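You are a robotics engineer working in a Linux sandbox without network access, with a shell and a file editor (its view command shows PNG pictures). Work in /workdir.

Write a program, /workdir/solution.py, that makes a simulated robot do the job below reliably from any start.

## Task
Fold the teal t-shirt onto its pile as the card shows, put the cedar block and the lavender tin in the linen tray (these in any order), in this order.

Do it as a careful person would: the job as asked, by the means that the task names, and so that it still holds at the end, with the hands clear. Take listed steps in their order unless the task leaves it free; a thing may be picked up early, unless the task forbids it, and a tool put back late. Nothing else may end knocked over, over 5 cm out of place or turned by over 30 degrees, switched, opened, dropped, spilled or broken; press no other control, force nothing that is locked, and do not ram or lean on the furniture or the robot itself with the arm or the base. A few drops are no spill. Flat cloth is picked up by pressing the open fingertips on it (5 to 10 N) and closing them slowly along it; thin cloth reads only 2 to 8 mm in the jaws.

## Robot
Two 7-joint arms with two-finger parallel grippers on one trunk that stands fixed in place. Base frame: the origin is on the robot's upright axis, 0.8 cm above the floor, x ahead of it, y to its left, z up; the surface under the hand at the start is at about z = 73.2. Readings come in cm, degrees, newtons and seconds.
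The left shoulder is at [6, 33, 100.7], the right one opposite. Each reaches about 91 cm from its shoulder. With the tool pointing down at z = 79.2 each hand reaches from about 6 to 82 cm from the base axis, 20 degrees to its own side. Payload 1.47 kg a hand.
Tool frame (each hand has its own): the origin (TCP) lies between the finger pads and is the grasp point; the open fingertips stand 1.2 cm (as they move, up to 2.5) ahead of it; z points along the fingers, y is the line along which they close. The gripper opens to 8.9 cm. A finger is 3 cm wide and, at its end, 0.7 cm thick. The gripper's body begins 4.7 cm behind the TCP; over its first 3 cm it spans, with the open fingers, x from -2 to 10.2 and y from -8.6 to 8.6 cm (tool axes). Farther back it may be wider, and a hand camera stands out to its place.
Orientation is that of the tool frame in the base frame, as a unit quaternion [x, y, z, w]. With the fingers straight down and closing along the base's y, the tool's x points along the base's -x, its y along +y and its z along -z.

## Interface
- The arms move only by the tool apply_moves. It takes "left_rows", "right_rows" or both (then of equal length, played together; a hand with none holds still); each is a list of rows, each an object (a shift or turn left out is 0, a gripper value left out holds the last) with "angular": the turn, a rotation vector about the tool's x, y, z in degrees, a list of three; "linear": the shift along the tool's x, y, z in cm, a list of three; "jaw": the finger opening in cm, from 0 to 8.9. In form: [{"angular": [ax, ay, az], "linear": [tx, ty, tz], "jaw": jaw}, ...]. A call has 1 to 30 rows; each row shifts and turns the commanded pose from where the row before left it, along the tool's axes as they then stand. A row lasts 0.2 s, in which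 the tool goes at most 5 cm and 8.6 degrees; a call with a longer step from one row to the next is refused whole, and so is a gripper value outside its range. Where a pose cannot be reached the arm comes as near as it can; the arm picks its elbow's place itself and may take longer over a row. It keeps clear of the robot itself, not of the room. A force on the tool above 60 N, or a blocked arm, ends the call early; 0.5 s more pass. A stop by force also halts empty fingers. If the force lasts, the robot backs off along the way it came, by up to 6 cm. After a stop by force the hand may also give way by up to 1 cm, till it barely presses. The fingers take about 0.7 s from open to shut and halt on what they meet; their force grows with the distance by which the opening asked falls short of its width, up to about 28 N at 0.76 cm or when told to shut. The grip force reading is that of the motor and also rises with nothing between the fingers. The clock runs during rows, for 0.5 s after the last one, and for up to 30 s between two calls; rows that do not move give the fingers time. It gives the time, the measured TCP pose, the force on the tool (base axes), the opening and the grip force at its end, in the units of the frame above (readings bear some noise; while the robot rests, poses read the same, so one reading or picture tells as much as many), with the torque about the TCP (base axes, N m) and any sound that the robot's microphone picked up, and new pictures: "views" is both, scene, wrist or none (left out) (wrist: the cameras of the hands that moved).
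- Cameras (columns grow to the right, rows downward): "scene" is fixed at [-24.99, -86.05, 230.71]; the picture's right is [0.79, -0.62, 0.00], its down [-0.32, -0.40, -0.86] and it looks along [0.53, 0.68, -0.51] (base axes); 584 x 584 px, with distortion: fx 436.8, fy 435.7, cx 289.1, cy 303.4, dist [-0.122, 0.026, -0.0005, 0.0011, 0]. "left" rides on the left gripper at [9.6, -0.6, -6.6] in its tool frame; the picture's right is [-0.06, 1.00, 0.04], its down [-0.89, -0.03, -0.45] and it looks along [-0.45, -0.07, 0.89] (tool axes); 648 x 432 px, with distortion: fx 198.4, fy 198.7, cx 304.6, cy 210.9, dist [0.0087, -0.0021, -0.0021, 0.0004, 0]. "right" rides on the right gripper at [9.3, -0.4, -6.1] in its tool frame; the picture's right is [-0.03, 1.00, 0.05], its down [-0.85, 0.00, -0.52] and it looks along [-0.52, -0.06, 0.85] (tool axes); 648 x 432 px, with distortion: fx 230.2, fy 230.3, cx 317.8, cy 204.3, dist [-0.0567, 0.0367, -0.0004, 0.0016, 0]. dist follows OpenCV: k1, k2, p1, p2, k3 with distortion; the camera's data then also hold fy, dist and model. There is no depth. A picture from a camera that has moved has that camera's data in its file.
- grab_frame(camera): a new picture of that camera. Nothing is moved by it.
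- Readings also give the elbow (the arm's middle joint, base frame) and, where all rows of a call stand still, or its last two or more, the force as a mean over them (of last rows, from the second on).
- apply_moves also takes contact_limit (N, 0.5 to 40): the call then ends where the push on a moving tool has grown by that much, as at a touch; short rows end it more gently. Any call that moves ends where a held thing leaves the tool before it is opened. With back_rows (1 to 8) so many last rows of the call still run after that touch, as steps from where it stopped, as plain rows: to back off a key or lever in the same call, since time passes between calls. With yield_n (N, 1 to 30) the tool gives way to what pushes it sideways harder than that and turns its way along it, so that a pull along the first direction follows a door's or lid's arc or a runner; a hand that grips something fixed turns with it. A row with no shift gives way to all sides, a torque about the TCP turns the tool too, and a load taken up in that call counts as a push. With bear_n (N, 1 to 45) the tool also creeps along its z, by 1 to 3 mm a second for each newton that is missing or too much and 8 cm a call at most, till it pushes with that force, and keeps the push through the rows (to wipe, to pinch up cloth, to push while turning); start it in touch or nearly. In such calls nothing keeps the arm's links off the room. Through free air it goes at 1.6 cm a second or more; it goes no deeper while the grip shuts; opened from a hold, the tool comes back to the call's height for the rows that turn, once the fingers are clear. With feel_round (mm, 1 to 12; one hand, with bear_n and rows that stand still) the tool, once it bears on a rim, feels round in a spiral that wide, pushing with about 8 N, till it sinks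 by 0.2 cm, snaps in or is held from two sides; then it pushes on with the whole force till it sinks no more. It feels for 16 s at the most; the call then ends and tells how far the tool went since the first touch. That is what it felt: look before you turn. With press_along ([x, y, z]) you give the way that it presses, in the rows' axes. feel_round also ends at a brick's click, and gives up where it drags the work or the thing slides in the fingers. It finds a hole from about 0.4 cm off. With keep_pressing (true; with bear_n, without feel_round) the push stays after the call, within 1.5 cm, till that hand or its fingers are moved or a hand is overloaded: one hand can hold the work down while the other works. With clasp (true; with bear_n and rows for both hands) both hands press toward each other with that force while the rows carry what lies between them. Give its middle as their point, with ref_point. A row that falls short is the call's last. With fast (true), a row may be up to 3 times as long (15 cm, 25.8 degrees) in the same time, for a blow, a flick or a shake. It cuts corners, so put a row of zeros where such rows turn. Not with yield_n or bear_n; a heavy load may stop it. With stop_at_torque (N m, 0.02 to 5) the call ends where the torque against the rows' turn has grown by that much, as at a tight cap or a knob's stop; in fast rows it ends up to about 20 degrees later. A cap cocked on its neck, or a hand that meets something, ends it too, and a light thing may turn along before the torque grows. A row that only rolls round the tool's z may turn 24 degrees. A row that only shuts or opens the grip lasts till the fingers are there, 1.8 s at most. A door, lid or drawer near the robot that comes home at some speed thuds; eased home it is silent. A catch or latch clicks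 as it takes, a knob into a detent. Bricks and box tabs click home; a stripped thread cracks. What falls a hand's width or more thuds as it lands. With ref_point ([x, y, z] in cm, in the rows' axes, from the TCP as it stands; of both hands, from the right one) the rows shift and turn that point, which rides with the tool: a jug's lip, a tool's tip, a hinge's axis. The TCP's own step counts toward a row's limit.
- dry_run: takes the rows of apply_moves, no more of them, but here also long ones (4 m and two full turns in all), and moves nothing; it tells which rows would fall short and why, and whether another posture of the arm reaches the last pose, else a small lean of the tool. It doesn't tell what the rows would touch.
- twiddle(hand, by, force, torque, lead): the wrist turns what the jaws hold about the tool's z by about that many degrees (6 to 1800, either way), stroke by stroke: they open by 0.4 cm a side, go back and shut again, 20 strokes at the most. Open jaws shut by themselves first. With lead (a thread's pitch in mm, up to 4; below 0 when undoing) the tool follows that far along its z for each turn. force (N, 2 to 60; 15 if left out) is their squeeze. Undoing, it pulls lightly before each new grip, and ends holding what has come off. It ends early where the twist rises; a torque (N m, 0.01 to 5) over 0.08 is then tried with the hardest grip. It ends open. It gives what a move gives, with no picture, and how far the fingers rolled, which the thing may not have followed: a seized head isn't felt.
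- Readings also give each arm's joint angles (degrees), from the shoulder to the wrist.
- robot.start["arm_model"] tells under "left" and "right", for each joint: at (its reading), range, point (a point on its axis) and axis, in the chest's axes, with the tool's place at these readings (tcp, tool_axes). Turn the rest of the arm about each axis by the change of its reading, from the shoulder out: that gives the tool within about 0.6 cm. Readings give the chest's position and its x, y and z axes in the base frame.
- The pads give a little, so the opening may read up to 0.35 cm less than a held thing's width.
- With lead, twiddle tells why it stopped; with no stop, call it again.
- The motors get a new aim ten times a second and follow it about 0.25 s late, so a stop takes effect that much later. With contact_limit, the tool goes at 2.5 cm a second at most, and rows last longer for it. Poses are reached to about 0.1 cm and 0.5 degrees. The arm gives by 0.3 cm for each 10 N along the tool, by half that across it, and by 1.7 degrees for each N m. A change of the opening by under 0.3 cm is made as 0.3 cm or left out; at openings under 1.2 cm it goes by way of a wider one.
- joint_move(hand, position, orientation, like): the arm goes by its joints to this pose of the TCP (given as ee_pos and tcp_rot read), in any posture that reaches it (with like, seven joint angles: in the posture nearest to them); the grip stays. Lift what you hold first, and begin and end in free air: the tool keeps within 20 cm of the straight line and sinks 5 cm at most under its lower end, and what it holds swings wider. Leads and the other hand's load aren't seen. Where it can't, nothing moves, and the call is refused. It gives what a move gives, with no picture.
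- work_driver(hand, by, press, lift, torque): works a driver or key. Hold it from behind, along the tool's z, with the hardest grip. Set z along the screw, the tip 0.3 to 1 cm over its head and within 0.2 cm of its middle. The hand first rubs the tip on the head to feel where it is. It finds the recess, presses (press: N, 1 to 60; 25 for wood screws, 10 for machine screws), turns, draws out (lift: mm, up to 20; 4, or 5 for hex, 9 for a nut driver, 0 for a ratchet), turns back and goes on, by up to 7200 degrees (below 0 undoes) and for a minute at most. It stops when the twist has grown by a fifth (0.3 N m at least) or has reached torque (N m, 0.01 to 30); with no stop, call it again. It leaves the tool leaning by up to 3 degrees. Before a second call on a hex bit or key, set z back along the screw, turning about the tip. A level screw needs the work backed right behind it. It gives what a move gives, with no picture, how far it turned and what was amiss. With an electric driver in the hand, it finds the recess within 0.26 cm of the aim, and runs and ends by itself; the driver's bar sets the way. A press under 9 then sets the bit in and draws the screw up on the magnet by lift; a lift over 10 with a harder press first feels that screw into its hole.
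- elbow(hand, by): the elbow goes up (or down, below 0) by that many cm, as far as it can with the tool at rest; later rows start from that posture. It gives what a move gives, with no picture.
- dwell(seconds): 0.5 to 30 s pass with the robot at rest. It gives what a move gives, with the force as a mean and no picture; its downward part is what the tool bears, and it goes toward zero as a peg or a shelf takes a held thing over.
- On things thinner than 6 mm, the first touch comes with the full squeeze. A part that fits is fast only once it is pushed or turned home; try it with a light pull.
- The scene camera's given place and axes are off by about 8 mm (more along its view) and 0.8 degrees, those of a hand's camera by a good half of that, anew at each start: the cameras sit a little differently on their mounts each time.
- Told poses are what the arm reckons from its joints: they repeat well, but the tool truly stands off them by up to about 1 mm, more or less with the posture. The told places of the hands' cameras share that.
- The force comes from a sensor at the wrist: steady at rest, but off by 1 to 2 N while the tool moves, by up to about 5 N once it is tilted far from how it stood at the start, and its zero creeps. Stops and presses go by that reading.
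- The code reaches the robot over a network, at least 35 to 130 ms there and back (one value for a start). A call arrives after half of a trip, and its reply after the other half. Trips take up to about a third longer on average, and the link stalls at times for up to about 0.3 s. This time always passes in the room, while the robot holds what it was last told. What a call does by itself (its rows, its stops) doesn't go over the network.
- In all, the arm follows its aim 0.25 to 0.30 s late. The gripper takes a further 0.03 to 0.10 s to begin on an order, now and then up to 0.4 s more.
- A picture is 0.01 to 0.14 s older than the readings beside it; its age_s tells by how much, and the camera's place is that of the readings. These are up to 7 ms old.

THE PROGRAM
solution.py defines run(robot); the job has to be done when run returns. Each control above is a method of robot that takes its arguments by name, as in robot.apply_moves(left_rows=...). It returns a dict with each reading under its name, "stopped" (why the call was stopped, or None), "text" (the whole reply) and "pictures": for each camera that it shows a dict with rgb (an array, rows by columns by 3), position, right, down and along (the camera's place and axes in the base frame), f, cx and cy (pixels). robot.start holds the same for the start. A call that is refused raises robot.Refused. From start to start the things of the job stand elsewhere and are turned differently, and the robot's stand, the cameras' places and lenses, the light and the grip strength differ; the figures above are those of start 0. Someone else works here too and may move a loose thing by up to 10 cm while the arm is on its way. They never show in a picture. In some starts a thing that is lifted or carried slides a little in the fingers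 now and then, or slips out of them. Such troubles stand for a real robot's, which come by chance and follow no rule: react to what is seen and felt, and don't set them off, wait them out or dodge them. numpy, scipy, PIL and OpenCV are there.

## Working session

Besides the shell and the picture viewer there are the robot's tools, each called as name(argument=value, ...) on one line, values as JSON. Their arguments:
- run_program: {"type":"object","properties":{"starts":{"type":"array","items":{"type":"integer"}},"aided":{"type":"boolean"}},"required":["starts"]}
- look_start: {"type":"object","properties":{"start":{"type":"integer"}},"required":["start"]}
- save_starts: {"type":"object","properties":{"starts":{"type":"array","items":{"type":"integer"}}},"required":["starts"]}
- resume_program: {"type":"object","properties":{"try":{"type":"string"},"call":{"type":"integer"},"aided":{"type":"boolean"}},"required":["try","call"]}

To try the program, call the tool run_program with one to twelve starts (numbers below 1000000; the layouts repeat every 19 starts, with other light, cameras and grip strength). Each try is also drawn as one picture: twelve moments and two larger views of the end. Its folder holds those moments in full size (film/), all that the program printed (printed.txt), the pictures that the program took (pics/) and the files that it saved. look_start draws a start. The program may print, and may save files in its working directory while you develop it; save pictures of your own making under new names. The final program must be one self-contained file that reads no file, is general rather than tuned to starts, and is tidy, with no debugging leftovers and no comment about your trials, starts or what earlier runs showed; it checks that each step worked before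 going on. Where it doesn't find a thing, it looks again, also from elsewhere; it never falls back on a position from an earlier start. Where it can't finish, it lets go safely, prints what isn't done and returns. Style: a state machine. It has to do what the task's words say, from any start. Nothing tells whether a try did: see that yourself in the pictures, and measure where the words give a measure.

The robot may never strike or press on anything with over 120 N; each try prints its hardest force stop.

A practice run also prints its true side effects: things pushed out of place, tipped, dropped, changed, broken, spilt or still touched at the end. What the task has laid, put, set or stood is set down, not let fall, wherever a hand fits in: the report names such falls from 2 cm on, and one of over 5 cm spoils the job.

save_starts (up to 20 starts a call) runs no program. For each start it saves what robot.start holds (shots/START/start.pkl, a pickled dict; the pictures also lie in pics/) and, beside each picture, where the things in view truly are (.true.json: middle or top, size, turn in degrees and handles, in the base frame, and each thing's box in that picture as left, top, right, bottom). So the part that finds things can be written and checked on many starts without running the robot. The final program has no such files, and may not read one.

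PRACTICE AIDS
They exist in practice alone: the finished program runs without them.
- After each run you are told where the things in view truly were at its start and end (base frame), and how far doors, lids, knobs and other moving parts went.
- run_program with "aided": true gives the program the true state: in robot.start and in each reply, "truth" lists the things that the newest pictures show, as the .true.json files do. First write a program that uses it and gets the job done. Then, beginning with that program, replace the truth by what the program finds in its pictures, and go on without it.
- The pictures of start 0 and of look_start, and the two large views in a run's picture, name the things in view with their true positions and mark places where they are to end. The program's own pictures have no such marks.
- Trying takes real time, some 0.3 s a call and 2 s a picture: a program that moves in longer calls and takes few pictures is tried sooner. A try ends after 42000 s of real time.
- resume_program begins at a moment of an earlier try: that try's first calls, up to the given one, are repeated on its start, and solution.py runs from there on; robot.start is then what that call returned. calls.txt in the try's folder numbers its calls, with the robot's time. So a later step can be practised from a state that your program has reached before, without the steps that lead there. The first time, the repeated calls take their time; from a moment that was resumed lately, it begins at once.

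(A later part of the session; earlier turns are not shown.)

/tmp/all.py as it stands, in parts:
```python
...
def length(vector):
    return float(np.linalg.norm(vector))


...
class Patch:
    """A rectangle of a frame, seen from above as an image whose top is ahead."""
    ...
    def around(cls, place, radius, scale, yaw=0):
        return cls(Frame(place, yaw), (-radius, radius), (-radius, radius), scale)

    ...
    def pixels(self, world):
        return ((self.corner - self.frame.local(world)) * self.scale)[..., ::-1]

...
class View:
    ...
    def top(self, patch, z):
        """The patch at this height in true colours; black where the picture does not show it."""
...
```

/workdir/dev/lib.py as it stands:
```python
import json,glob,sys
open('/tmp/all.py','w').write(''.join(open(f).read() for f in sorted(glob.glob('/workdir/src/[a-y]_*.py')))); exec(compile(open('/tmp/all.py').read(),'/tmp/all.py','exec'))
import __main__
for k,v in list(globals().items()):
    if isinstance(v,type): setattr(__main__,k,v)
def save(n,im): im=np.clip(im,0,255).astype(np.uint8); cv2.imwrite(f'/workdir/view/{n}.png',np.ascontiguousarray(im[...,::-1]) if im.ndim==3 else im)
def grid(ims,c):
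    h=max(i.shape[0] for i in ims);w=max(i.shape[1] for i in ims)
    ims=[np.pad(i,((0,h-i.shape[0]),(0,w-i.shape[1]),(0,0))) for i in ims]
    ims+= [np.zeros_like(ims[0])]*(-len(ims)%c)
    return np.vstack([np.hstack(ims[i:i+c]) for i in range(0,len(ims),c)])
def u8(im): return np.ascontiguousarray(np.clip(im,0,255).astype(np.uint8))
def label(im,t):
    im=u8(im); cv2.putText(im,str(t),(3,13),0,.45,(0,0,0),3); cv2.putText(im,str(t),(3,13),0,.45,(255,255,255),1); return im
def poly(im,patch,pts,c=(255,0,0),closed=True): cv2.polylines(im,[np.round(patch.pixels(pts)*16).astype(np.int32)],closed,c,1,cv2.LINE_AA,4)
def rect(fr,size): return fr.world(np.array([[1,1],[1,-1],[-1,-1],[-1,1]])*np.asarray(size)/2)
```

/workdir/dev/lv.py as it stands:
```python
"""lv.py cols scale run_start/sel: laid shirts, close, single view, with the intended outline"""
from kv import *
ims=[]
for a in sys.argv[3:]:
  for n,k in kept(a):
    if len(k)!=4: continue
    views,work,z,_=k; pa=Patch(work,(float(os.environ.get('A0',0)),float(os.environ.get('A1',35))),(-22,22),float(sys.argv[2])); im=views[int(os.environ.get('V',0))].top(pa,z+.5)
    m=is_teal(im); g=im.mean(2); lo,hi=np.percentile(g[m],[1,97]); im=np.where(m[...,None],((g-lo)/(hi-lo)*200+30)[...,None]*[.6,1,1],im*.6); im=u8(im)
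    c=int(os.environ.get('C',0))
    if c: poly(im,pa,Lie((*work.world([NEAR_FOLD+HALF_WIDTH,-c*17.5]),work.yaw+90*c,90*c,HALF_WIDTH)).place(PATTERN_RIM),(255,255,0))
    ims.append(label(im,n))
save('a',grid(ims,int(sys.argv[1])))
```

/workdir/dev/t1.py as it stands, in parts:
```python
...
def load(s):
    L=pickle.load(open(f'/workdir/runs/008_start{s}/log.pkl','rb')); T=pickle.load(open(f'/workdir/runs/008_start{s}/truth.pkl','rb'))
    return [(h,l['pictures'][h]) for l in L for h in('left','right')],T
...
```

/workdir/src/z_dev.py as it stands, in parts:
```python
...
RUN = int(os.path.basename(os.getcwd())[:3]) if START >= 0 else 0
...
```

run_program(starts=[0,3,7,17,1,4,5,9,18,2,6,11], aided=true)

```text
start 0: the program ran to its end; ended at 314 s after 157 calls; force stops 0; side effects: none; picture: runs/023_start0/film.png
truly, at the start (base frame, cm): teal baby t-shirt middle [76.3, 33.1, 76.2], its own corners (two of the hem, then the upper outer ends) [[79.0, 34.5, 73.3], [81.6, 28.3, 73.3], [79.8, 25.3, 73.2], [70.8, 38.8, 73.4]], the middle of its top edge [77.6, 30.4, 76.9], 23% lying open; cedar block middle [55.1, 48.0, 74.2], turned -113.0 degrees; linen tray top [68.2, -31.5, 73.6], turned -89.0 degrees; lavender tin middle [60.8, 32.9, 74.3], turned -24.0 degrees; folded baby t-shirt middle [63.5, -32.1, 76.6], turned -88.0 degrees; folded baby t-shirt middle [64.0, -31.5, 74.6], turned -91.0 degrees; linen tray middle [68.2, -31.5, 74.3], turned -89.0 degrees; folding card middle [92.1, -31.7, 84.8], turned -88.0 degrees
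truly, at the end (base frame, cm): teal baby t-shirt middle [62.8, -33.2, 78.8], its own corners (two of the hem, then the upper outer ends) [[72.8, -26.8, 78.7], [70.8, -34.3, 79.1], [63.7, -27.5, 78.9], [62.8, -38.3, 79.2]], the middle of its top edge [71.1, -32.8, 78.6], 25% lying open; cedar block middle [55.1, 48.0, 74.2], turned -113.0 degrees; linen tray top [68.2, -31.5, 73.6], turned -89.0 degrees; lavender tin middle [60.8, 32.9, 74.3], turned -24.0 degrees; folded baby t-shirt middle [64.0, -31.5, 74.6], turned -91.0 degrees; folded baby t-shirt middle [63.5, -32.1, 76.6], turned -88.0 degrees; linen tray middle [68.2, -31.5, 74.3], turned -89.0 degrees; folding card middle [92.1, -31.7, 84.8], turned -88.0 degrees; brown carton back top flap middle [65.9, -9.3, 39.8], turned to 0.0 degrees (shut 90.0, open 0.0); brown carton back wall middle [59.6, -2.4, 39.8], turned to 178.0 degrees (shut 90.0, open 0.0); brown carton back bottom flap middle [53.3, 4.6, 39.8], turned to 0.0 degrees (shut 90.0, open 0.0)
truly, parts that move: brown carton back wall turns from 90 (shut) to 0 (open) degrees: 178 at the start, 178 to 178 on the way, 178 at the end; brown carton back bottom flap turns from 90 (shut) to 0 (open) degrees: 0 at the start, 0 to 0 on the way, 0 at the end; brown carton back top flap turns from 90 (shut) to 0 (open) degrees: 0 at the start, 0 to 0 on the way, 0 at the end

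start 3: the program ran to its end; ended at 291 s after 138 calls; force stops 0; side effects: none; picture: runs/023_start3/film.png
truly, at the start (base frame, cm): teal baby t-shirt middle [76.5, 38.1, 76.9], its own corners (two of the hem, then the upper outer ends) [[81.2, 42.0, 73.7], [77.9, 40.4, 73.7], [68.1, 42.7, 74.1], [80.5, 29.2, 73.6]], the middle of its top edge [68.6, 33.3, 74.2], 24% lying open; cedar block middle [56.0, 49.6, 74.6], turned -91.0 degrees; linen tray top [70.5, -23.5, 73.9], turned -90.0 degrees; lavender tin middle [56.4, 39.0, 74.7], turned 3.0 degrees; folded baby t-shirt middle [65.9, -24.0, 76.9], turned -89.0 degrees
truly, at the end (base frame, cm): teal baby t-shirt middle [69.8, 11.1, 74.9], its own corners (two of the hem, then the upper outer ends) [[67.6, 26.8, 74.5], [66.7, 16.1, 73.6], [75.7, 0.1, 73.6], [72.1, 13.1, 73.6]], the middle of its top edge [74.0, 2.4, 75.1], 35% lying open; cedar block middle [56.0, 49.6, 74.6], turned -91.0 degrees; linen tray top [70.5, -23.5, 73.9], turned -90.0 degrees; lavender tin middle [56.4, 39.0, 74.7], turned 3.0 degrees; folded baby t-shirt middle [65.9, -24.0, 76.9], turned -89.0 degrees; folded baby t-shirt middle [66.4, -23.4, 74.9], turned -92.0 degrees; linen tray middle [70.5, -23.5, 74.6], turned -90.0 degrees
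truly, parts that move: brown carton back wall turns from 90 (shut) to 0 (open) degrees: 178 at the start, 178 to 178 on the way, 178 at the end; brown carton back bottom flap turns from 90 (shut) to 0 (open) degrees: 0 at the start, 0 to 0 on the way, 0 at the end

start 7: the program ran to its end; ended at 292 s after 135 calls; force stops 0; side effects: none; picture: runs/023_start7/film.png
truly, at the start (base frame, cm): teal baby t-shirt middle [77.9, 19.0, 77.6], its own corners (two of the hem, then the upper outer ends) [[81.3, 23.5, 74.9], [83.2, 15.4, 74.9], [80.1, 9.4, 76.0], [72.0, 16.1, 74.9]], the middle of its top edge [74.6, 14.1, 80.5], 24% lying open; cedar block middle [59.8, 36.1, 75.8], turned -85.0 degrees; linen tray top [66.6, -45.3, 75.1], turned -101.0 degrees; lavender tin middle [61.1, 26.0, 75.9], turned 6.0 degrees; folded baby t-shirt middle [61.9, -44.9, 78.2], turned -100.0 degrees; folded baby t-shirt middle [62.5, -44.4, 76.2], turned -102.0 degrees
truly, at the end (base frame, cm): teal baby t-shirt middle [70.0, 1.7, 76.4], its own corners (two of the hem, then the upper outer ends) [[67.8, -1.7, 74.9], [72.0, 16.5, 75.0], [70.9, 19.8, 76.3], [70.6, -15.4, 76.7]], the middle of its top edge [72.5, -1.3, 76.9], 34% lying open; cedar block middle [59.8, 36.1, 75.8], turned -85.0 degrees; linen tray top [66.6, -45.3, 75.1], turned -101.0 degrees; lavender tin middle [61.1, 26.0, 75.9], turned 6.0 degrees; folded baby t-shirt middle [62.5, -44.4, 76.2], turned -102.0 degrees; folded baby t-shirt middle [61.9, -44.9, 78.2], turned -100.0 degrees; linen tray middle [66.6, -45.3, 75.8], turned -101.0 degrees; folding card middle [90.8, -42.5, 86.4], turned -91.0 degrees; brown carton back bottom flap middle [62.4, -21.0, 41.4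], turned to 0.0 degrees (shut 90.0, open 0.0)
truly, parts that move: brown carton left wall turns from 90 (shut) to 0 (open) degrees: 2 at the start, 2 to 2 on the way, 2 at the end; brown carton left bottom flap turns from 90 (shut) to 0 (open) degrees: 0 at the start, 0 to 0 on the way, 0 at the end; brown carton front bottom flap turns from 90 (shut) to 0 (open) degrees: 0 at the start, 0 to 0 on the way, 0 at the end; brown carton back bottom flap turns from 90 (shut) to 0 (open) degrees: 0 at the start, 0 to 0 on the way, 0 at the end

start 17: the program ran to its end; ended at 297 s after 133 calls; force stops 0; side effects: none; picture: runs/023_start17/film.png
truly, at the start (base frame, cm): teal baby t-shirt middle [76.2, 25.9, 78.0], its own corners (two of the hem, then the upper outer ends) [[78.9, 27.2, 75.1], [81.5, 21.0, 75.1], [79.7, 18.0, 75.1], [70.8, 31.7, 75.2]], the middle of its top edge [77.5, 23.1, 78.7], 23% lying open; cedar block middle [56.1, 39.1, 76.0], turned -76.0 degrees; linen tray top [68.6, -41.3, 75.4], turned -89.0 degrees; lavender tin middle [54.3, 27.7, 76.0], turned -17.0 degrees; folded baby t-shirt middle [63.9, -41.9, 78.4], turned -87.0 degrees; folded baby t-shirt middle [64.4, -41.3, 76.4], turned -90.0 degrees; linen tray middle [68.6, -41.3, 76.1], turned -89.0 degrees
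truly, at the end (base frame, cm): teal baby t-shirt middle [61.4, 0.9, 75.7], its own corners (two of the hem, then the upper outer ends) [[58.0, -13.1, 76.7], [71.2, -14.8, 75.2], [77.7, 9.9, 75.3], [64.4, 5.1, 77.0]], the middle of its top edge [60.4, 1.8, 75.6], 54% lying open; cedar block middle [56.1, 39.1, 76.0], turned -76.0 degrees; linen tray top [68.6, -41.3, 75.4], turned -89.0 degrees; lavender tin middle [54.3, 27.7, 76.0], turned -17.0 degrees; folded baby t-shirt middle [64.4, -41.3, 76.4], turned -90.0 degrees; folded baby t-shirt middle [63.9, -41.9, 78.4], turned -87.0 degrees; linen tray middle [68.6, -41.3, 76.1], turned -89.0 degrees; folding card middle [91.0, -35.8, 86.6], turned -87.0 degrees; brown carton back top flap middle [60.2, -18.2, 41.6], turned to 0.0 degrees (shut 90.0, open 0.0); brown carton back wall middle [53.6, -11.5, 41.6], turned to 178.0 degrees (shut 90.0, open 0.0)
truly, parts that move: brown carton back wall turns from 90 (shut) to 0 (open) degrees: 178 at the start, 178 to 178 on the way, 178 at the end; brown carton back bottom flap turns from 90 (shut) to 0 (open) degrees: 0 at the start, 0 to 0 on the way, 0 at the end; brown carton back top flap turns from 90 (shut) to 0 (open) degrees: 0 at the start, 0 to 0 on the way, 0 at the end

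start 1: the program ran to its end; ended at 297 s after 131 calls; force stops 1, the hardest at 60 N; side effects: none; picture: runs/023_start1/film.png
truly, at the start (base frame, cm): teal baby t-shirt middle [79.9, 12.0, 78.3], its own corners (two of the hem, then the upper outer ends) [[84.9, 15.4, 75.1], [81.4, 14.1, 75.1], [71.9, 17.4, 75.6], [82.8, 2.7, 75.1]], the middle of its top edge [71.4, 8.0, 75.7], 24% lying open; cedar block middle [59.1, 25.7, 75.9], turned -95.0 degrees; linen tray top [65.2, -46.6, 75.4], turned -92.0 degrees; lavender tin middle [59.2, 11.0, 76.1], turned -18.0 degrees; folded baby t-shirt middle [60.7, -47.0, 78.4], turned -91.0 degrees; folded baby t-shirt middle [61.2, -46.4, 76.4], turned -93.0 degrees
truly, at the end (base frame, cm): teal baby t-shirt middle [77.6, -6.1, 76.0], its own corners (two of the hem, then the upper outer ends) [[80.1, -27.5, 76.0], [67.9, -9.3, 75.1], [75.6, 3.8, 76.4], [63.1, -7.2, 75.1]], the middle of its top edge [79.4, 7.0, 75.1], 46% lying open; cedar block middle [59.1, 25.7, 75.9], turned -95.0 degrees; linen tray top [65.2, -46.6, 75.4], turned -92.0 degrees; lavender tin middle [58.8, 11.1, 76.1], turned -24.0 degrees; linen tray middle [65.2, -46.6, 76.1], turned -92.0 degrees; folding card middle [87.7, -53.8, 86.6], turned -95.0 degrees; folded baby t-shirt middle [61.2, -46.4, 76.4], turned -93.0 degrees; folded baby t-shirt middle [60.7, -47.0, 78.4], turned -91.0 degrees
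truly, parts that move: brown carton left wall turns from 90 (shut) to 0 (open) degrees: 2 at the start, 2 to 2 on the way, 2 at the end; brown carton left bottom flap turns from 90 (shut) to 0 (open) degrees: 0 at the start, 0 to 0 on the way, 0 at the end; brown carton front bottom flap turns from 90 (shut) to 0 (open) degrees: 0 at the start, 0 to 0 on the way, 0 at the end; brown carton back bottom flap turns from 90 (shut) to 0 (open) degrees: 0 at the start, 0 to 0 on the way, 0 at the end

start 4: the program ran to its end; ended at 320 s after 137 calls; force stops 0; side effects: baby tee is still touched; picture: runs/023_start4/film.png
truly, at the start (base frame, cm): teal baby t-shirt middle [75.8, 33.4, 76.6], its own corners (two of the hem, then the upper outer ends) [[73.2, 31.9, 73.7], [70.2, 37.9, 73.7], [71.7, 41.0, 73.7], [81.6, 28.0, 73.8]], the middle of its top edge [74.3, 36.0, 77.3], 22% lying open; cedar block middle [54.3, 44.0, 74.6], turned -49.0 degrees; linen tray top [69.9, -25.7, 74.0], turned -82.0 degrees; lavender tin middle [55.1, 34.1, 74.7], turned 20.0 degrees
truly, at the end (base frame, cm): teal baby t-shirt middle [62.9, 8.6, 101.2], its own corners (two of the hem, then the upper outer ends) [[57.8, 22.0, 93.9], [60.5, 25.2, 100.6], [61.2, 5.8, 93.8], [65.3, 1.5, 90.3]], the middle of its top edge [64.2, -7.5, 105.7], 26% lying open; cedar block middle [54.3, 44.0, 74.6], turned -49.0 degrees; linen tray top [69.9, -25.7, 74.0], turned -82.0 degrees; lavender tin middle [55.1, 34.1, 74.7], turned 20.0 degrees; folded baby t-shirt middle [65.5, -26.9, 77.0], turned -81.0 degrees; folded baby t-shirt middle [65.9, -26.2, 75.0], turned -83.0 degrees; linen tray middle [69.9, -25.7, 74.8], turned -82.0 degrees; folding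 card middle [93.5, -27.7, 85.2], turned -85.0 degrees
truly, parts that move: brown carton left wall turns from 90 (shut) to 0 (open) degrees: 2 at the start, 2 to 2 on the way, 2 at the end; brown carton back wall turns from 90 (shut) to 0 (open) degrees: 178 at the start, 178 to 178 on the way, 178 at the end; brown carton left bottom flap turns from 90 (shut) to 0 (open) degrees: 0 at the start, 0 to 0 on the way, 0 at the end; brown carton front bottom flap turns from 90 (shut) to 0 (open) degrees: 0 at the start, 0 to 0 on the way, 0 at the end; brown carton back bottom flap turns from 90 (shut) to 0 (open) degrees: 0 at the start, 0 to 0 on the way, 0 at the end; brown carton back top flap turns from 90 (shut) to 0 (open) degrees: 0 at the start, 0 to 0 on the way, 0 at the end; brown carton right wall turns from 90 (shut) to 0 (open) degrees: 2 at the start, 2 to 2 on the way, 2 at the end; brown carton right bottom flap turns from 90 (shut) to 0 (open) degrees: -0 at the start, -0 to -0 on the way, -0 at the end

start 5: the program ran to its end; ended at 296 s after 128 calls; force stops 0; side effects: none; picture: runs/023_start5/film.png
truly, at the start (base frame, cm): teal baby t-shirt middle [77.7, 35.9, 77.5], its own corners (two of the hem, then the upper outer ends) [[73.3, 31.7, 74.3], [76.5, 33.6, 74.3], [86.4, 31.7, 74.7], [73.4, 44.6, 74.2]], the middle of its top edge [85.5, 41.1, 74.8], 24% lying open; cedar block middle [55.1, 47.4, 75.1], turned -71.0 degrees; linen tray top [73.3, -26.0, 74.5], turned -87.0 degrees; lavender tin middle [56.2, 34.6, 75.3], turned 36.0 degrees; folded baby t-shirt middle [68.4, -26.8, 77.5], turned -86.0 degrees; folded baby t-shirt middle [68.9, -26.1, 75.5], turned -88.0 degrees; linen tray middle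 [73.3, -26.0, 75.2], turned -87.0 degrees
truly, at the end (base frame, cm): teal baby t-shirt middle [73.8, 16.5, 74.8], its own corners (two of the hem, then the upper outer ends) [[56.4, 27.5, 75.0], [58.8, 2.9, 75.2], [81.6, -2.1, 76.3], [77.7, 33.9, 76.8]], the middle of its top edge [76.5, 17.7, 74.7], 76% lying open; cedar block middle [55.1, 47.4, 75.1], turned -71.0 degrees; linen tray top [73.3, -26.0, 74.5], turned -87.0 degrees; lavender tin middle [56.2, 34.6, 75.3], turned 36.0 degrees; folding card middle [96.1, -23.1, 85.8], turned -84.0 degrees; linen tray middle [73.3, -26.0, 75.2], turned -87.0 degrees; folded baby t-shirt middle [68.9, -26.1, 75.5], turned -88.0 degrees; folded baby t-shirt middle [68.4, -26.8, 77.5], turned -86.0 degrees
truly, parts that move: brown carton back wall turns from 90 (shut) to 0 (open) degrees: 178 at the start, 178 to 178 on the way, 178 at the end; brown carton back top flap turns from 90 (shut) to 0 (open) degrees: 0 at the start, 0 to 0 on the way, 0 at the end; brown carton back bottom flap turns from 90 (shut) to 0 (open) degrees: 0 at the start, 0 to 0 on the way, 0 at the end

start 9: the program ran to its end; ended at 300 s after 131 calls; force stops 0; side effects: baby tee is still touched; picture: runs/023_start9/film.png
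truly, at the start (base frame, cm): teal baby t-shirt middle [80.6, 20.5, 77.5], its own corners (two of the hem, then the upper outer ends) [[77.8, 19.4, 74.7], [75.6, 25.7, 74.7], [77.6, 28.5, 74.6], [85.6, 14.4, 74.7]], the middle of its top edge [79.5, 23.3, 78.3], 22% lying open; cedar block middle [60.5, 39.5, 75.5], turned -72.0 degrees; linen tray top [66.4, -39.3, 75.0], turned -94.0 degrees; lavender tin middle [63.1, 23.9, 75.6], turned 19.0 degrees; folded baby t-shirt middle [61.5, -39.5, 78.0], turned -93.0 degrees; folded baby t-shirt middle [62.1, -38.9, 76.0], turned -96.0 degrees
truly, at the end (base frame, cm): teal baby t-shirt middle [64.0, 0.0, 100.7], its own corners (two of the hem, then the upper outer ends) [[68.7, 2.5, 95.9], [65.4, 20.8, 106.9], [61.5, 9.9, 84.8], [63.3, -21.9, 107.2]], the middle of its top edge [62.5, -9.4, 91.2], 29% lying open; cedar block middle [60.5, 39.5, 75.5], turned -72.0 degrees; linen tray top [66.4, -39.3, 75.0], turned -94.0 degrees; lavender tin middle [62.7, 24.5, 75.6], turned 20.0 degrees; folded baby t-shirt middle [61.5, -39.5, 78.0], turned -93.0 degrees; folded baby t-shirt middle [62.1, -38.9, 76.0], turned -96.0 degrees; linen tray middle [66.4, -39.3, 75.7], turned -94.0 degrees; folding card middle [90.1, -41.2, 86.2], turned -95.0 degrees
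truly, parts that move: brown carton left bottom flap turns from 90 (shut) to 0 (open) degrees: 0 at the start, 0 to 0 on the way, 0 at the end; brown carton front bottom flap turns from 90 (shut) to 0 (open) degrees: 0 at the start, 0 to 0 on the way, 0 at the end; brown carton back bottom flap turns from 90 (shut) to 0 (open) degrees: 0 at the start, 0 to 0 on the way, 0 at the end

start 18: the program ran to its end; ended at 301 s after 137 calls; force stops 0; side effects: baby tee is still touched; picture: runs/023_start18/film.png
truly, at the start (base frame, cm): teal baby t-shirt middle [76.1, 25.4, 76.5], its own corners (two of the hem, then the upper outer ends) [[82.0, 28.3, 75.2], [86.2, 20.5, 74.5], [84.1, 18.9, 75.3], [72.0, 29.1, 74.4]], the middle of its top edge [76.9, 22.6, 77.2], 27% lying open; cedar block middle [56.9, 33.8, 75.4], turned -121.0 degrees; linen tray top [73.9, -41.5, 74.7], turned -88.0 degrees; lavender tin middle [56.8, 25.3, 75.4], turned 6.0 degrees
truly, at the end (base frame, cm): teal baby t-shirt middle [66.1, 2.1, 100.5], its own corners (two of the hem, then the upper outer ends) [[66.2, 15.7, 88.2], [65.5, -7.2, 85.1], [66.4, -18.7, 107.0], [65.9, 19.4, 108.0]], the middle of its top edge [65.1, 0.3, 100.0], 22% lying open; cedar block middle [56.9, 33.8, 75.4], turned -121.0 degrees; linen tray top [73.9, -41.5, 74.7], turned -88.0 degrees; lavender tin middle [56.8, 25.3, 75.4], turned 6.0 degrees; folded baby t-shirt middle [69.3, -42.1, 77.7], turned -87.0 degrees; folded baby t-shirt middle [69.8, -41.5, 75.7], turned -90.0 degrees; linen tray middle [73.9, -41.5, 75.4], turned -88.0 degrees; folding card middle [97.6, -34.4, 86.0], turned -86.0 degrees
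truly, parts that move: brown carton left wall turns from 90 (shut) to 0 (open) degrees: 2 at the start, 2 to 2 on the way, 2 at the end; brown carton left bottom flap turns from 90 (shut) to 0 (open) degrees: 0 at the start, 0 to 0 on the way, 0 at the end; brown carton front bottom flap turns from 90 (shut) to 0 (open) degrees: 0 at the start, 0 to 0 on the way, 0 at the end; brown carton back wall turns from 90 (shut) to 0 (open) degrees: 178 at the start, 178 to 178 on the way, 178 at the end; brown carton back bottom flap turns from 90 (shut) to 0 (open) degrees: 0 at the start, 0 to 0 on the way, 0 at the end

start 2: the program ran to its end; ended at 275 s after 143 calls; force stops 0; side effects: none; picture: runs/023_start2/film.png
truly, at the start (base frame, cm): teal baby t-shirt middle [80.7, 21.4, 76.8], its own corners (two of the hem, then the upper outer ends) [[78.0, 20.3, 73.9], [75.8, 26.6, 73.9], [77.7, 29.4, 73.8], [85.8, 15.3, 74.0]], the middle of its top edge [79.6, 24.2, 77.5], 22% lying open; cedar block middle [63.7, 38.1, 74.7], turned -48.0 degrees; linen tray top [67.3, -42.4, 74.2], turned -97.0 degrees; lavender tin middle [60.9, 23.9, 74.8], turned 10.0 degrees; folded baby t-shirt middle [62.2, -42.4, 77.2], turned -95.0 degrees; folded baby t-shirt middle [62.8, -41.8, 75.2], turned -98.0 degrees; linen tray middle [67.3, -42.4, 74.9], turned -97.0 degrees
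truly, at the end (base frame, cm): teal baby t-shirt middle [60.8, -42.0, 79.4], its own corners (two of the hem, then the upper outer ends) [[70.4, -39.2, 78.5], [68.4, -47.1, 79.3], [62.0, -36.3, 80.3], [61.0, -47.5, 79.3]], the middle of its top edge [69.8, -40.6, 79.6], 27% lying open; cedar block middle [63.7, 38.1, 74.7], turned -48.0 degrees; linen tray top [67.3, -42.4, 74.2], turned -97.0 degrees; lavender tin middle [60.9, 23.9, 74.8], turned 10.0 degrees; folded baby t-shirt middle [62.8, -41.8, 75.2], turned -98.0 degrees; folded baby t-shirt middle [62.2, -42.4, 77.2], turned -95.0 degrees; linen tray middle [67.3, -42.4, 74.9], turned -97.0 degrees; folding card middle [91.1, -41.6, 85.4], turned -94.0 degrees; brown carton back bottom flap middle [66.7, -16.3, 40.4], turned to 0.0 degrees (shut 90.0, open 0.0); red tape gun middle [69.7, -34.2, 42.1], turned -32.0 degrees
truly, parts that move: brown carton left bottom flap turns from 90 (shut) to 0 (open) degrees: 0 at the start, 0 to 0 on the way, 0 at the end; brown carton front bottom flap turns from 90 (shut) to 0 (open) degrees: 0 at the start, 0 to 0 on the way, 0 at the end; brown carton back bottom flap turns from 90 (shut) to 0 (open) degrees: 0 at the start, 0 to 0 on the way, 0 at the end

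start 6: the program ran to its end; ended at 311 s after 138 calls; force stops 0; side effects: baby tee is still touched; picture: runs/023_start6/film.png
truly, at the start (base frame, cm): teal baby t-shirt middle [76.7, 42.0, 76.1], its own corners (two of the hem, then the upper outer ends) [[79.3, 43.6, 73.3], [82.4, 37.6, 73.3], [80.9, 34.5, 73.2], [70.8, 47.2, 73.3]], the middle of its top edge [78.3, 39.4, 76.9], 23% lying open; cedar block middle [54.4, 54.0, 74.1], turned -127.0 degrees; linen tray top [74.7, -24.3, 73.6], turned -85.0 degrees; lavender tin middle [58.2, 43.9, 74.2], turned 11.0 degrees; folded baby t-shirt middle [69.8, -25.3, 76.6], turned -84.0 degrees; folded baby t-shirt middle [70.3, -24.6, 74.6], turned -86.0 degrees; linen tray middle [74.7, -24.3, 74.3], turned -85.0 degrees
truly, at the end (base frame, cm): teal baby t-shirt middle [65.9, 11.6, 98.6], its own corners (two of the hem, then the upper outer ends) [[69.1, -1.2, 84.2], [64.6, 20.3, 82.3], [61.6, 29.5, 105.7], [69.5, -5.7, 104.2]], the middle of its top edge [71.4, 13.2, 105.3], 26% lying open; cedar block middle [54.4, 54.0, 74.1], turned -127.0 degrees; linen tray top [74.7, -24.3, 73.6], turned -85.0 degrees; lavender tin middle [58.2, 43.9, 74.2], turned 11.0 degrees; folded baby t-shirt middle [69.8, -25.3, 76.6], turned -84.0 degrees; folded baby t-shirt middle [70.3, -24.6, 74.6], turned -86.0 degrees; linen tray middle [74.7, -24.3, 74.3], turned -85.0 degrees; folding card middle [97.4, -20.6, 84.8], turned -84.0 degrees
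truly, parts that move: brown carton back bottom flap turns from 90 (shut) to 0 (open) degrees: 0 at the start, 0 to 0 on the way, 0 at the end; brown carton front bottom flap turns from 90 (shut) to 0 (open) degrees: 0 at the start, 0 to 0 on the way, 0 at the end; brown carton left bottom flap turns from 90 (shut) to 0 (open) degrees: 0 at the start, 0 to 0 on the way, 0 at the end

start 11: the program ran to its end; ended at 295 s after 134 calls; force stops 0; side effects: baby tee is still touched; picture: runs/023_start11/film.png
truly, at the start (base frame, cm): teal baby t-shirt middle [69.1, -11.4, 74.5], its own corners (two of the hem, then the upper outer ends) [[52.7, 4.2, 74.4], [49.4, -22.5, 74.7], [75.3, -33.3, 74.5], [80.4, 8.2, 74.5]], the middle of its top edge [85.1, -13.4, 74.4], 100% lying open; cedar block middle [61.3, 29.3, 75.2], turned -73.0 degrees; linen tray top [64.4, -53.7, 74.6], turned -98.0 degrees; lavender tin middle [59.9, 15.2, 75.3], turned 0.0 degrees
truly, at the end (base frame, cm): teal baby t-shirt middle [63.6, -9.3, 99.6], its own corners (two of the hem, then the upper outer ends) [[62.9, 1.4, 82.9], [63.5, -22.3, 84.7], [61.2, -29.4, 106.7], [64.4, 10.9, 107.1]], the middle of its top edge [61.3, -8.3, 102.4], 21% lying open; cedar block middle [61.3, 29.3, 75.2], turned -73.0 degrees; linen tray top [64.4, -53.7, 74.6], turned -98.0 degrees; lavender tin middle [59.9, 15.2, 75.3], turned 0.0 degrees; folded baby t-shirt middle [59.7, -53.6, 77.6], turned -97.0 degrees; folded baby t-shirt middle [60.4, -53.0, 75.6], turned -100.0 degrees; linen tray middle [64.4, -53.7, 75.3], turned -98.0 degrees; folding card middle [88.2, -53.2, 85.9], turned -95.0 degrees
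truly, parts that move: brown carton left bottom flap turns from 90 (shut) to 0 (open) degrees: 0 at the start, 0 to 0 on the way, 0 at the end; brown carton back bottom flap turns from 90 (shut) to 0 (open) degrees: 0 at the start, 0 to 0 on the way, 0 at the end; brown carton back wall turns from 90 (shut) to 0 (open) degrees: 178 at the start, 178 to 178 on the way, 178 at the end
```

```bash
cd /workdir; python3 dev/st.py 023
```

```text
0: >U 41.4 m0.52[-8.5 15.9]? >C 40.8 m0.58[27. -4.]? >Sr73 m0.44[4.4 5.9]U >Srf26 m0.38[7.2 7.2]D >SIDE [33.4 14.2] 0.92 >TURN [35. 14.7] 0.87 >HEM [18.4 15.2] 0.85 >stack > [-8.7 -8.1] [9.4 5.7] [18.4 13.8] 0.89 yaw 2 top8.2 >PAT > [-8.9 -7.9] [9.2 6.1] [18.2 13.9] 0.89 yaw 0 top7.5 t 303.1
1: >U 39.1 m0.32[-10.3 14.7]U >C 36.0 m0.55[25.5 -5.5]? >Slf-71 m1.2 >U 38.6 m0.2[25.1 -5.8]? >Slf-72 !(right hand): the force on the tool passed its limit at 60 N (the read! m0.21[25.1 -5.8]? >Slf-73 m0.42[8.2 9.2]U >U 38.0 t 288.4
2: >U 39.5 m0.24[26. -5.]? >Srf72 m0.3[8.2 7.9]U >Srf-18 m0.26[6.5 7.9]D >SIDE [33.7 14.8] 0.91 >TURN [34.7 14.6] 0.93 >HEM [17.9 15.7] 0.93 >stack > [-9.5 -7.6] [9.7 8.3] [18.8 15.8] 0.86 yaw 4 top9.7 >PAT > [-9.7 -7.6] [9. 8.8] [18.4 16.1] 0.87 yaw 4 top7.6 t 263.6
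3: >U 40.8 m0.21[23.3 -7.7]? >Sr66 m0.67[18.7 -10.4]? >C >U 33.1 38.6 m0.57[-13.4 12.4]? >C 42.1 m0.27[23.7 -7.3]? >Sr66 !a pinch took no cloth! m0.38[23.7 -7.3]? >Sr63 !a pinch took no cloth! m0.4[23.6 -7.4]? >Sr62 !(right hand): the held thing left the tool! t 286.2
4: >U 40.9 m0.21[-8.6 15.5]U >C 38.3 m0.45[25.1 -5.9]? >Srf76 m0.91 >U 35.4 35.7 36.8 m0.52[2.6 -0.3]? >C >U 35.9 36.6 t 261.9
5: >U 38.4 m0.23[24.1 -6.7]? >Slf-67 m0.28[7. 8.8]D >Slf27 m0.35[3.8 9.1]U >Slf30 m0.61[2.4 9.3]? >C >U 40.3 m0.27[26.2 -4.8]? >Srf68 m0.36[8.6 10.1]D >U 36.8 t 288.1
6: >U 40.0 m0.23[-7.8 15.9]D >C 37.3 m0.54[25.3 -5.7]? >Srf76 m0.34[5.3 9.3]? >C >U 41.7 m0.18[-8.3 15.9]D >C 39.4 m0.38[24.7 -6.3]? >Srf64 m0.26[6. 9.8]D >Srf-28 m0.5[5.9 9.5]? >C >U 36.7 t 281.5
7: >U 32.8 37.4 m0.67[-2.2 1.8]? >C !(left hand): the arm was blocked (hand on the other arm)! m0.73[-2.8 2.6]? >C 43.9 m0.38[25. -6.]? >Sl-62 !(left hand): the held thing left the tool! >U 39.0 m0.37[-11.1 9.8]? >C !a pinch took no cloth! m0.47[-11. 9.7]? >C !the cloth is not in the fingers! t 267.9
9: >U 38.5 m0.38[10.7 -5.]? >C 30.4 m0.73[23.5 -3.8]? >U 41.3 m0.2[25.5 -5.5]? >Srf73 m0.53[7.3 8.]U >Srf-22 m0.52[5.2 8.1]D >Srf-23 m0.81 >U 42.9 t 248.7
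11: m0.07flatU >Slf-74 m0.13[8.8 10.5]D >U 43.0 m0.17[-8.2 15.5]D >C 38.4 m0.51[24.8 -6.2]? >Slf-69 m1.15 >U 36.2 m0.33[25.2 -5.7]? >Slf-71 m1.11 >U 40.3 t 250.8
17: >U 37.5 m0.34[10.7 -5.]? >C >U 36.5 m0.66[15.8 -10.7]? >C 41.7 >U 43.2 m0.31[-10.7 13.4]D >C 41.3 m0.44[23.6 -7.4]? >Sl-67 !a pinch took no cloth! m0.53[23.5 -7.4]? >Sl-64 t 276.1
18: >U 40.3 m0.26[-7.3 15.6]D >C 35.4 m0.71[25. -6.]? >Slf-73 m1.22 >U 39.9 m0.32[22.8 -8.2]? >Slf-71 !a pinch took no cloth! m0.39[22.8 -8.2]? >Srf64 m1.16 >U 39.0 t 252.2
```

```bash
cd /workdir/dev; A0=-3 A1=39 python3 lv.py 7 6.2 23_11/cloth@1:8 23_5/cloth@1:8 23_6/cloth@1:8 23_9/cloth@1:8 23_1/cloth@2:7 23_2/cloth@2:4
```

```text
(no output)
```

View /workdir/view/a.png

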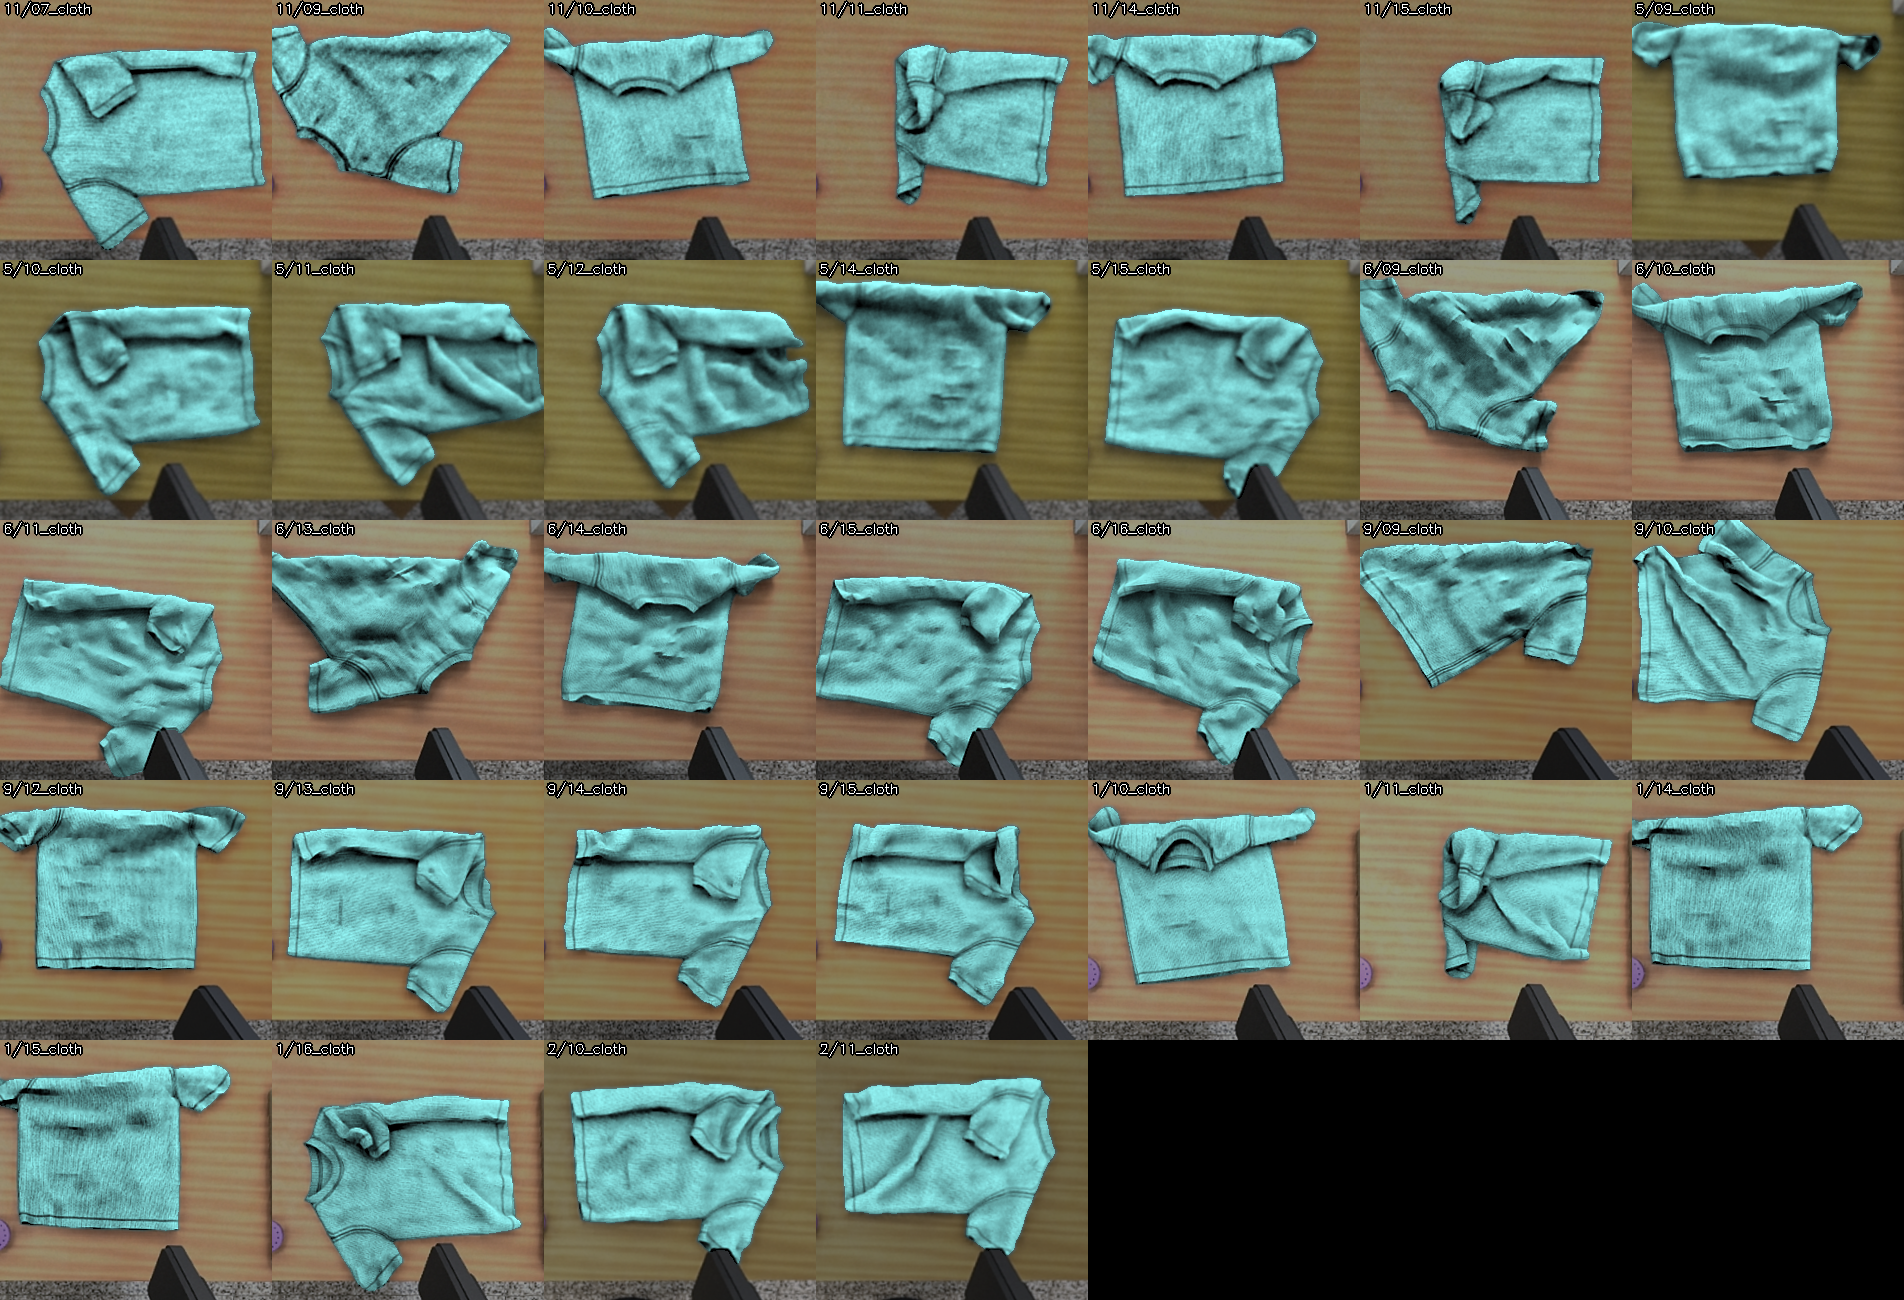

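```bash
cd /workdir/dev; cat > pk.py <<'E'
"""pk.py RUN state cols scale: the look before each such state, with the pinch places and gaps"""
from kv import *
ims=[]
for d in sorted(glob.glob(f'/workdir/runs/{int(sys.argv[1]):03d}_*')):
    L=open(d+'/printed.txt').read().split('\n'); k=None
    for i,l in enumerate(L):
        w=l.split()
        if w[:1]==['keep'] and w[2]=='cloth': k=int(w[1])
        if w[:1]==['misfit']: m=l
        if w[:2]==['STATE',sys.argv[2]] and re.search(os.environ.get('M',''),m):
            blk=[]
            for x in L[i+1:]:
                if x.startswith('STATE'): break
                blk.append(x)
            g=lambda n:[re.findall(r'\| [lr] \[([^\]]*)\] F\d+ ([\d.]+)',x) for x in blk if x.startswith('  '+n)][:1]
            if not g('squeeze'): continue
            nxt=next((x.split()[1] for x in L[i:] if x.startswith(('misfit','HITCH'))),'')
            views,work,z,_=pickle.load(open(f'{d}/k{k:03d}_cloth.pkl','rb')); row=[]
            for (a,_),(b,gap) in zip(g('pinch')[0],g('squeeze')[0]):
                a,b=(np.array(x.split(),float)[:2] for x in (a,b)); pa=Patch.around(b,7,float(sys.argv[4])); im=u8(min(views,key=lambda v:length(v.position[:2]-b)).top(pa,z+.5))
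                poly(im,pa,[b,2*a-b],(255,0,0)); cv2.circle(im,tuple(pa.pixels(b).astype(int)),3,(255,0,0),-1); row.append(label(im,gap if row else f'{d[23:]}/{k} >{nxt} {gap}'))
            ims.append(np.pad(np.hstack(row),((0,3),(0,6),(0,0))))
save('a',grid(ims,int(sys.argv[3])))
E
M='crease \[ ?2\d\.' python3 pk.py 23 spread 6 11; grep -B6 -A3 "60 N" ../runs/023_start1/printed.txt | cut -c1-260 | head -14; grep -B3 "HITCH" ../runs/023_start7/printed.txt | cut -c1-200
```

```text
STATE spread t 217.0
  keep 115 job
  hold 1 left slack 3.9 barred False
  hold -1 right slack 1.9 barred False
spread left flips True askew -72 35 20
  pinch n12 dt4.2 t221 r2261 | l [83.5 12.4 75.9] F0 3.48 q[ -5  68  35  60 -53  29  25] | r [61.9  6.8 75.8] F1 3.52 q[  1  51  43  96 -91  35  84] STOP stopped in row 12 (right hand): the force on the tool passed its limit
     ! stops so far: 1, the hardest at 60 N
HITCH stopped in row 12 (right hand): the force on the tool passed its limit at 60 N (the readings are from after the stop); the commanded pose is now the measured one
  recover n6 dt2.6 t224 r2281 | l [83.6 12.4 89.8] F1 3.96 q[ -7  57  41  60 -45  42  19] | r [61.8  6.8 90. ] F1 4.0 q[ -6  38  55  97 -72  42  67] 
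     ! stops so far: 1, the hardest at 60 N
STATE inspect t 223.8
  unwind n0 dt226.3 t226 r2283 | l [83.5 12.4 89.8] F0 3.96 q[ -7  57  41  60 -45  42  19] | r [ 46.7 -45.5  97.8] F1 4.0 q[  4 -30 -23 147  -5  33 -15] 
     ! stops so far: 1, the hardest at 60 N
  look n8 dt3.1 t229 r2285 | l [ 58.9   2.6 104.4] F1 8.88 q[-13   4  49 109 -35  40  54] | r [ 57.4 -25.5 104.2] F1 8.88 q[  3 -16   6 132 -13  27  22] 
  pinch n18 dt4.7 t128 r1170 | l [67.4 10.1 75.7] F32 4.0 q[  9  46  12  82  -7  48 -91] | r [66.8  2.9 75.1] F33 3.97 q[  4  58  27  72  14  46 -87] 
  squeeze n8 dt2.9 t131 r1215 | l [69.5  9.2 76.1] F2 0.2 q[  9  49  14  76  -7  49 -92] | r [68.5  3.5 75.4] F1 0.2 q[  1  62  31  68  17  45 -90] STOP stopped in row 8 (left hand): the arm was block
     ! stops so far: 1
HITCH stopped in row 8 (left hand): the arm was blocked (hand on the other arm); the commanded pose is now the measured one
--
     ! stops so far: 1
  carry n26 dt5.4 t172 r1582 | l [ 84.8   5.4 119.7] F2 0.0 q[22 34 -5 64 10 17 77] | r [ 84.8 -19.3 115.1] F3 0.23 q[-22  39  49  64 -16  34 -60] STOP stopped in row 24 (left hand): the held thing le
     ! stops so far: 1
HITCH stopped in row 24 (left hand): the held thing left the tool; the commanded pose is now the measured one
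--
     ! stops so far: 1
  squeeze n8 dt2.2 t260 r2637 | l [75.7 17.5 75.1] F6 0.0 q[18 57 -4 64 -8 50 59] | r [64.6 -3.6 75. ] F6 0.23 q[ 21  49   7  77  -6  53 -95] 
     ! stops so far: 1
HITCH a pinch took no cloth
--
     ! stops so far: 1
  carry n2 dt1.5 t280 r2810 | l [ 63.9  15.2 106.9] F0 0.0 q[  3   3  12 103   6  44 -14] | r [ 63.  -20.7 106.8] F2 0.29 q[ 11  -1  -1 108   8  44 -16] STOP stopped in row 1 (left hand): the held thi
     ! stops so far: 1
HITCH the cloth is not in the fingers
```

View /workdir/view/a.png

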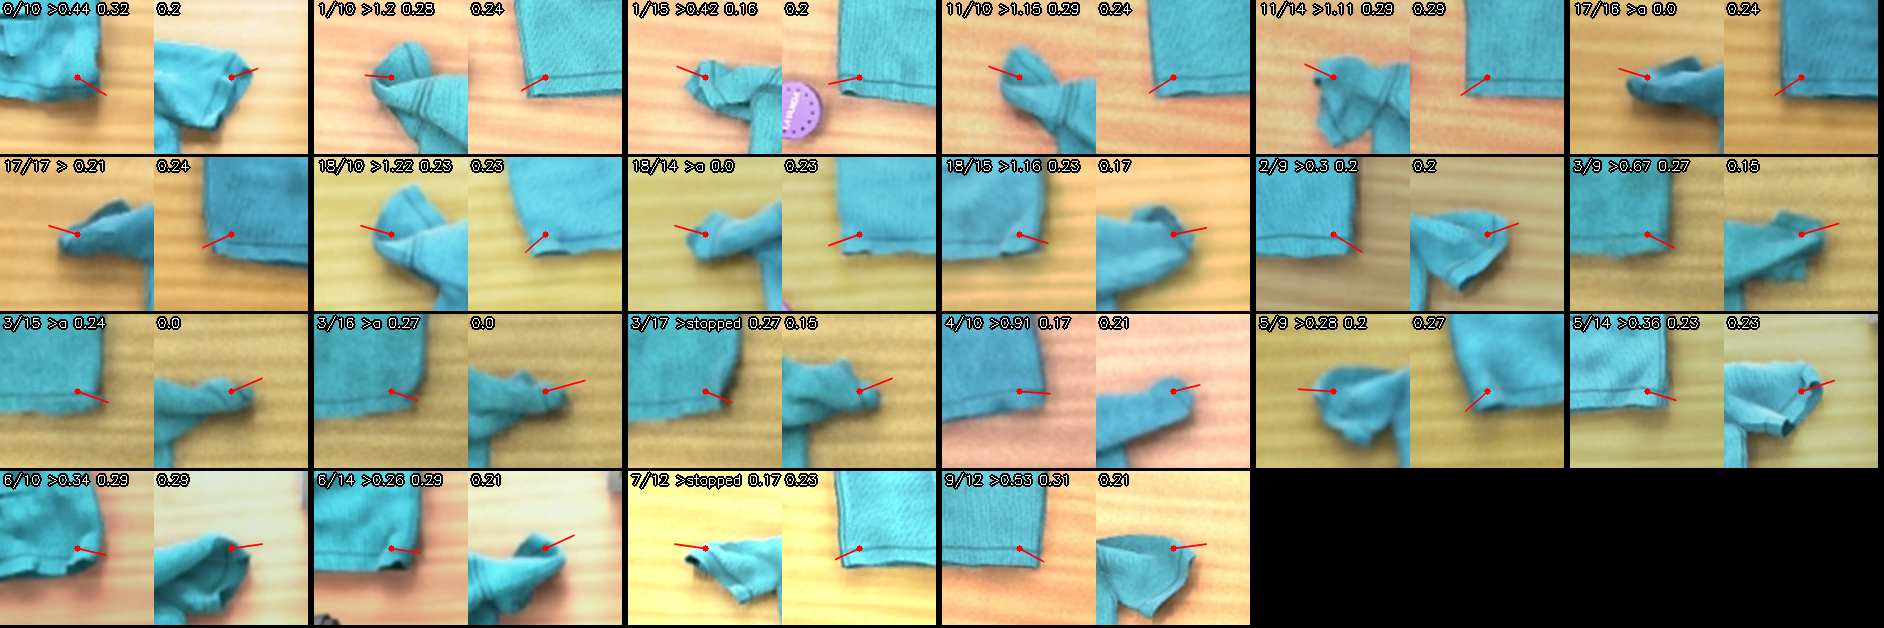

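```bash
cd /workdir; for r in 009 010 012 013 014 015 016 017; do echo $r $(cat runs/${r}_*/printed.txt | grep '^STATE' | awk '{print $2}' | sort | uniq -c | awk '{printf "%s:%s ", $2,$1}'); done; grep -h -i -E "hold|shoulder|hem" runs/012_start1/printed.txt | head -8 | cut -c1-150; ls runs/012_start1 | head -40 | tr '\n' ' '; head -5 dev/ms.py
```

```text
009
010
012 fold_hem:1 fold_sides:2 inspect:56 recover:43 spread:17 stack:1 survey:12 untangle:25
013
014 draw:7 fold_hem:5 fold_sides:7
015 fold_hem:3 fold_sides:1 fold_singly:4 inspect:38 recover:7 spread:4 stack:3 survey:12 untangle:27
016 fold_far_side:4 fold_hem:2 inspect:67 recover:12 spread:32 stack:2 survey:12 turn_strip:2 untangle:30
017 check_stack:8 find_room:12 fold_far_side:11 fold_hem:8 inspect:63 pass_on:8 pick:24 spread:18 stack:8 stow:16 survey:12 take_stock:24 turn_strip:8 untangle:10
from off import *
c=int(sys.argv[1]); sc=float(sys.argv[2]); ims=[]
for a in sys.argv[3:]:
    d,sel=a.split('/'); r,s=d.split('_'); d=f'/workdir/runs/{int(r):03d}_start{s}'
    f=[x for x in sorted(glob.glob(d+'/pics/*.png'),key=lambda x:(int(os.path.basename(x).split('_')[0]),x)) if '/000_' not in x]grep: runs/012_start1/printed.txt: No such file or directory
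ls: cannot access 'runs/012_start1': No such file or directory
```

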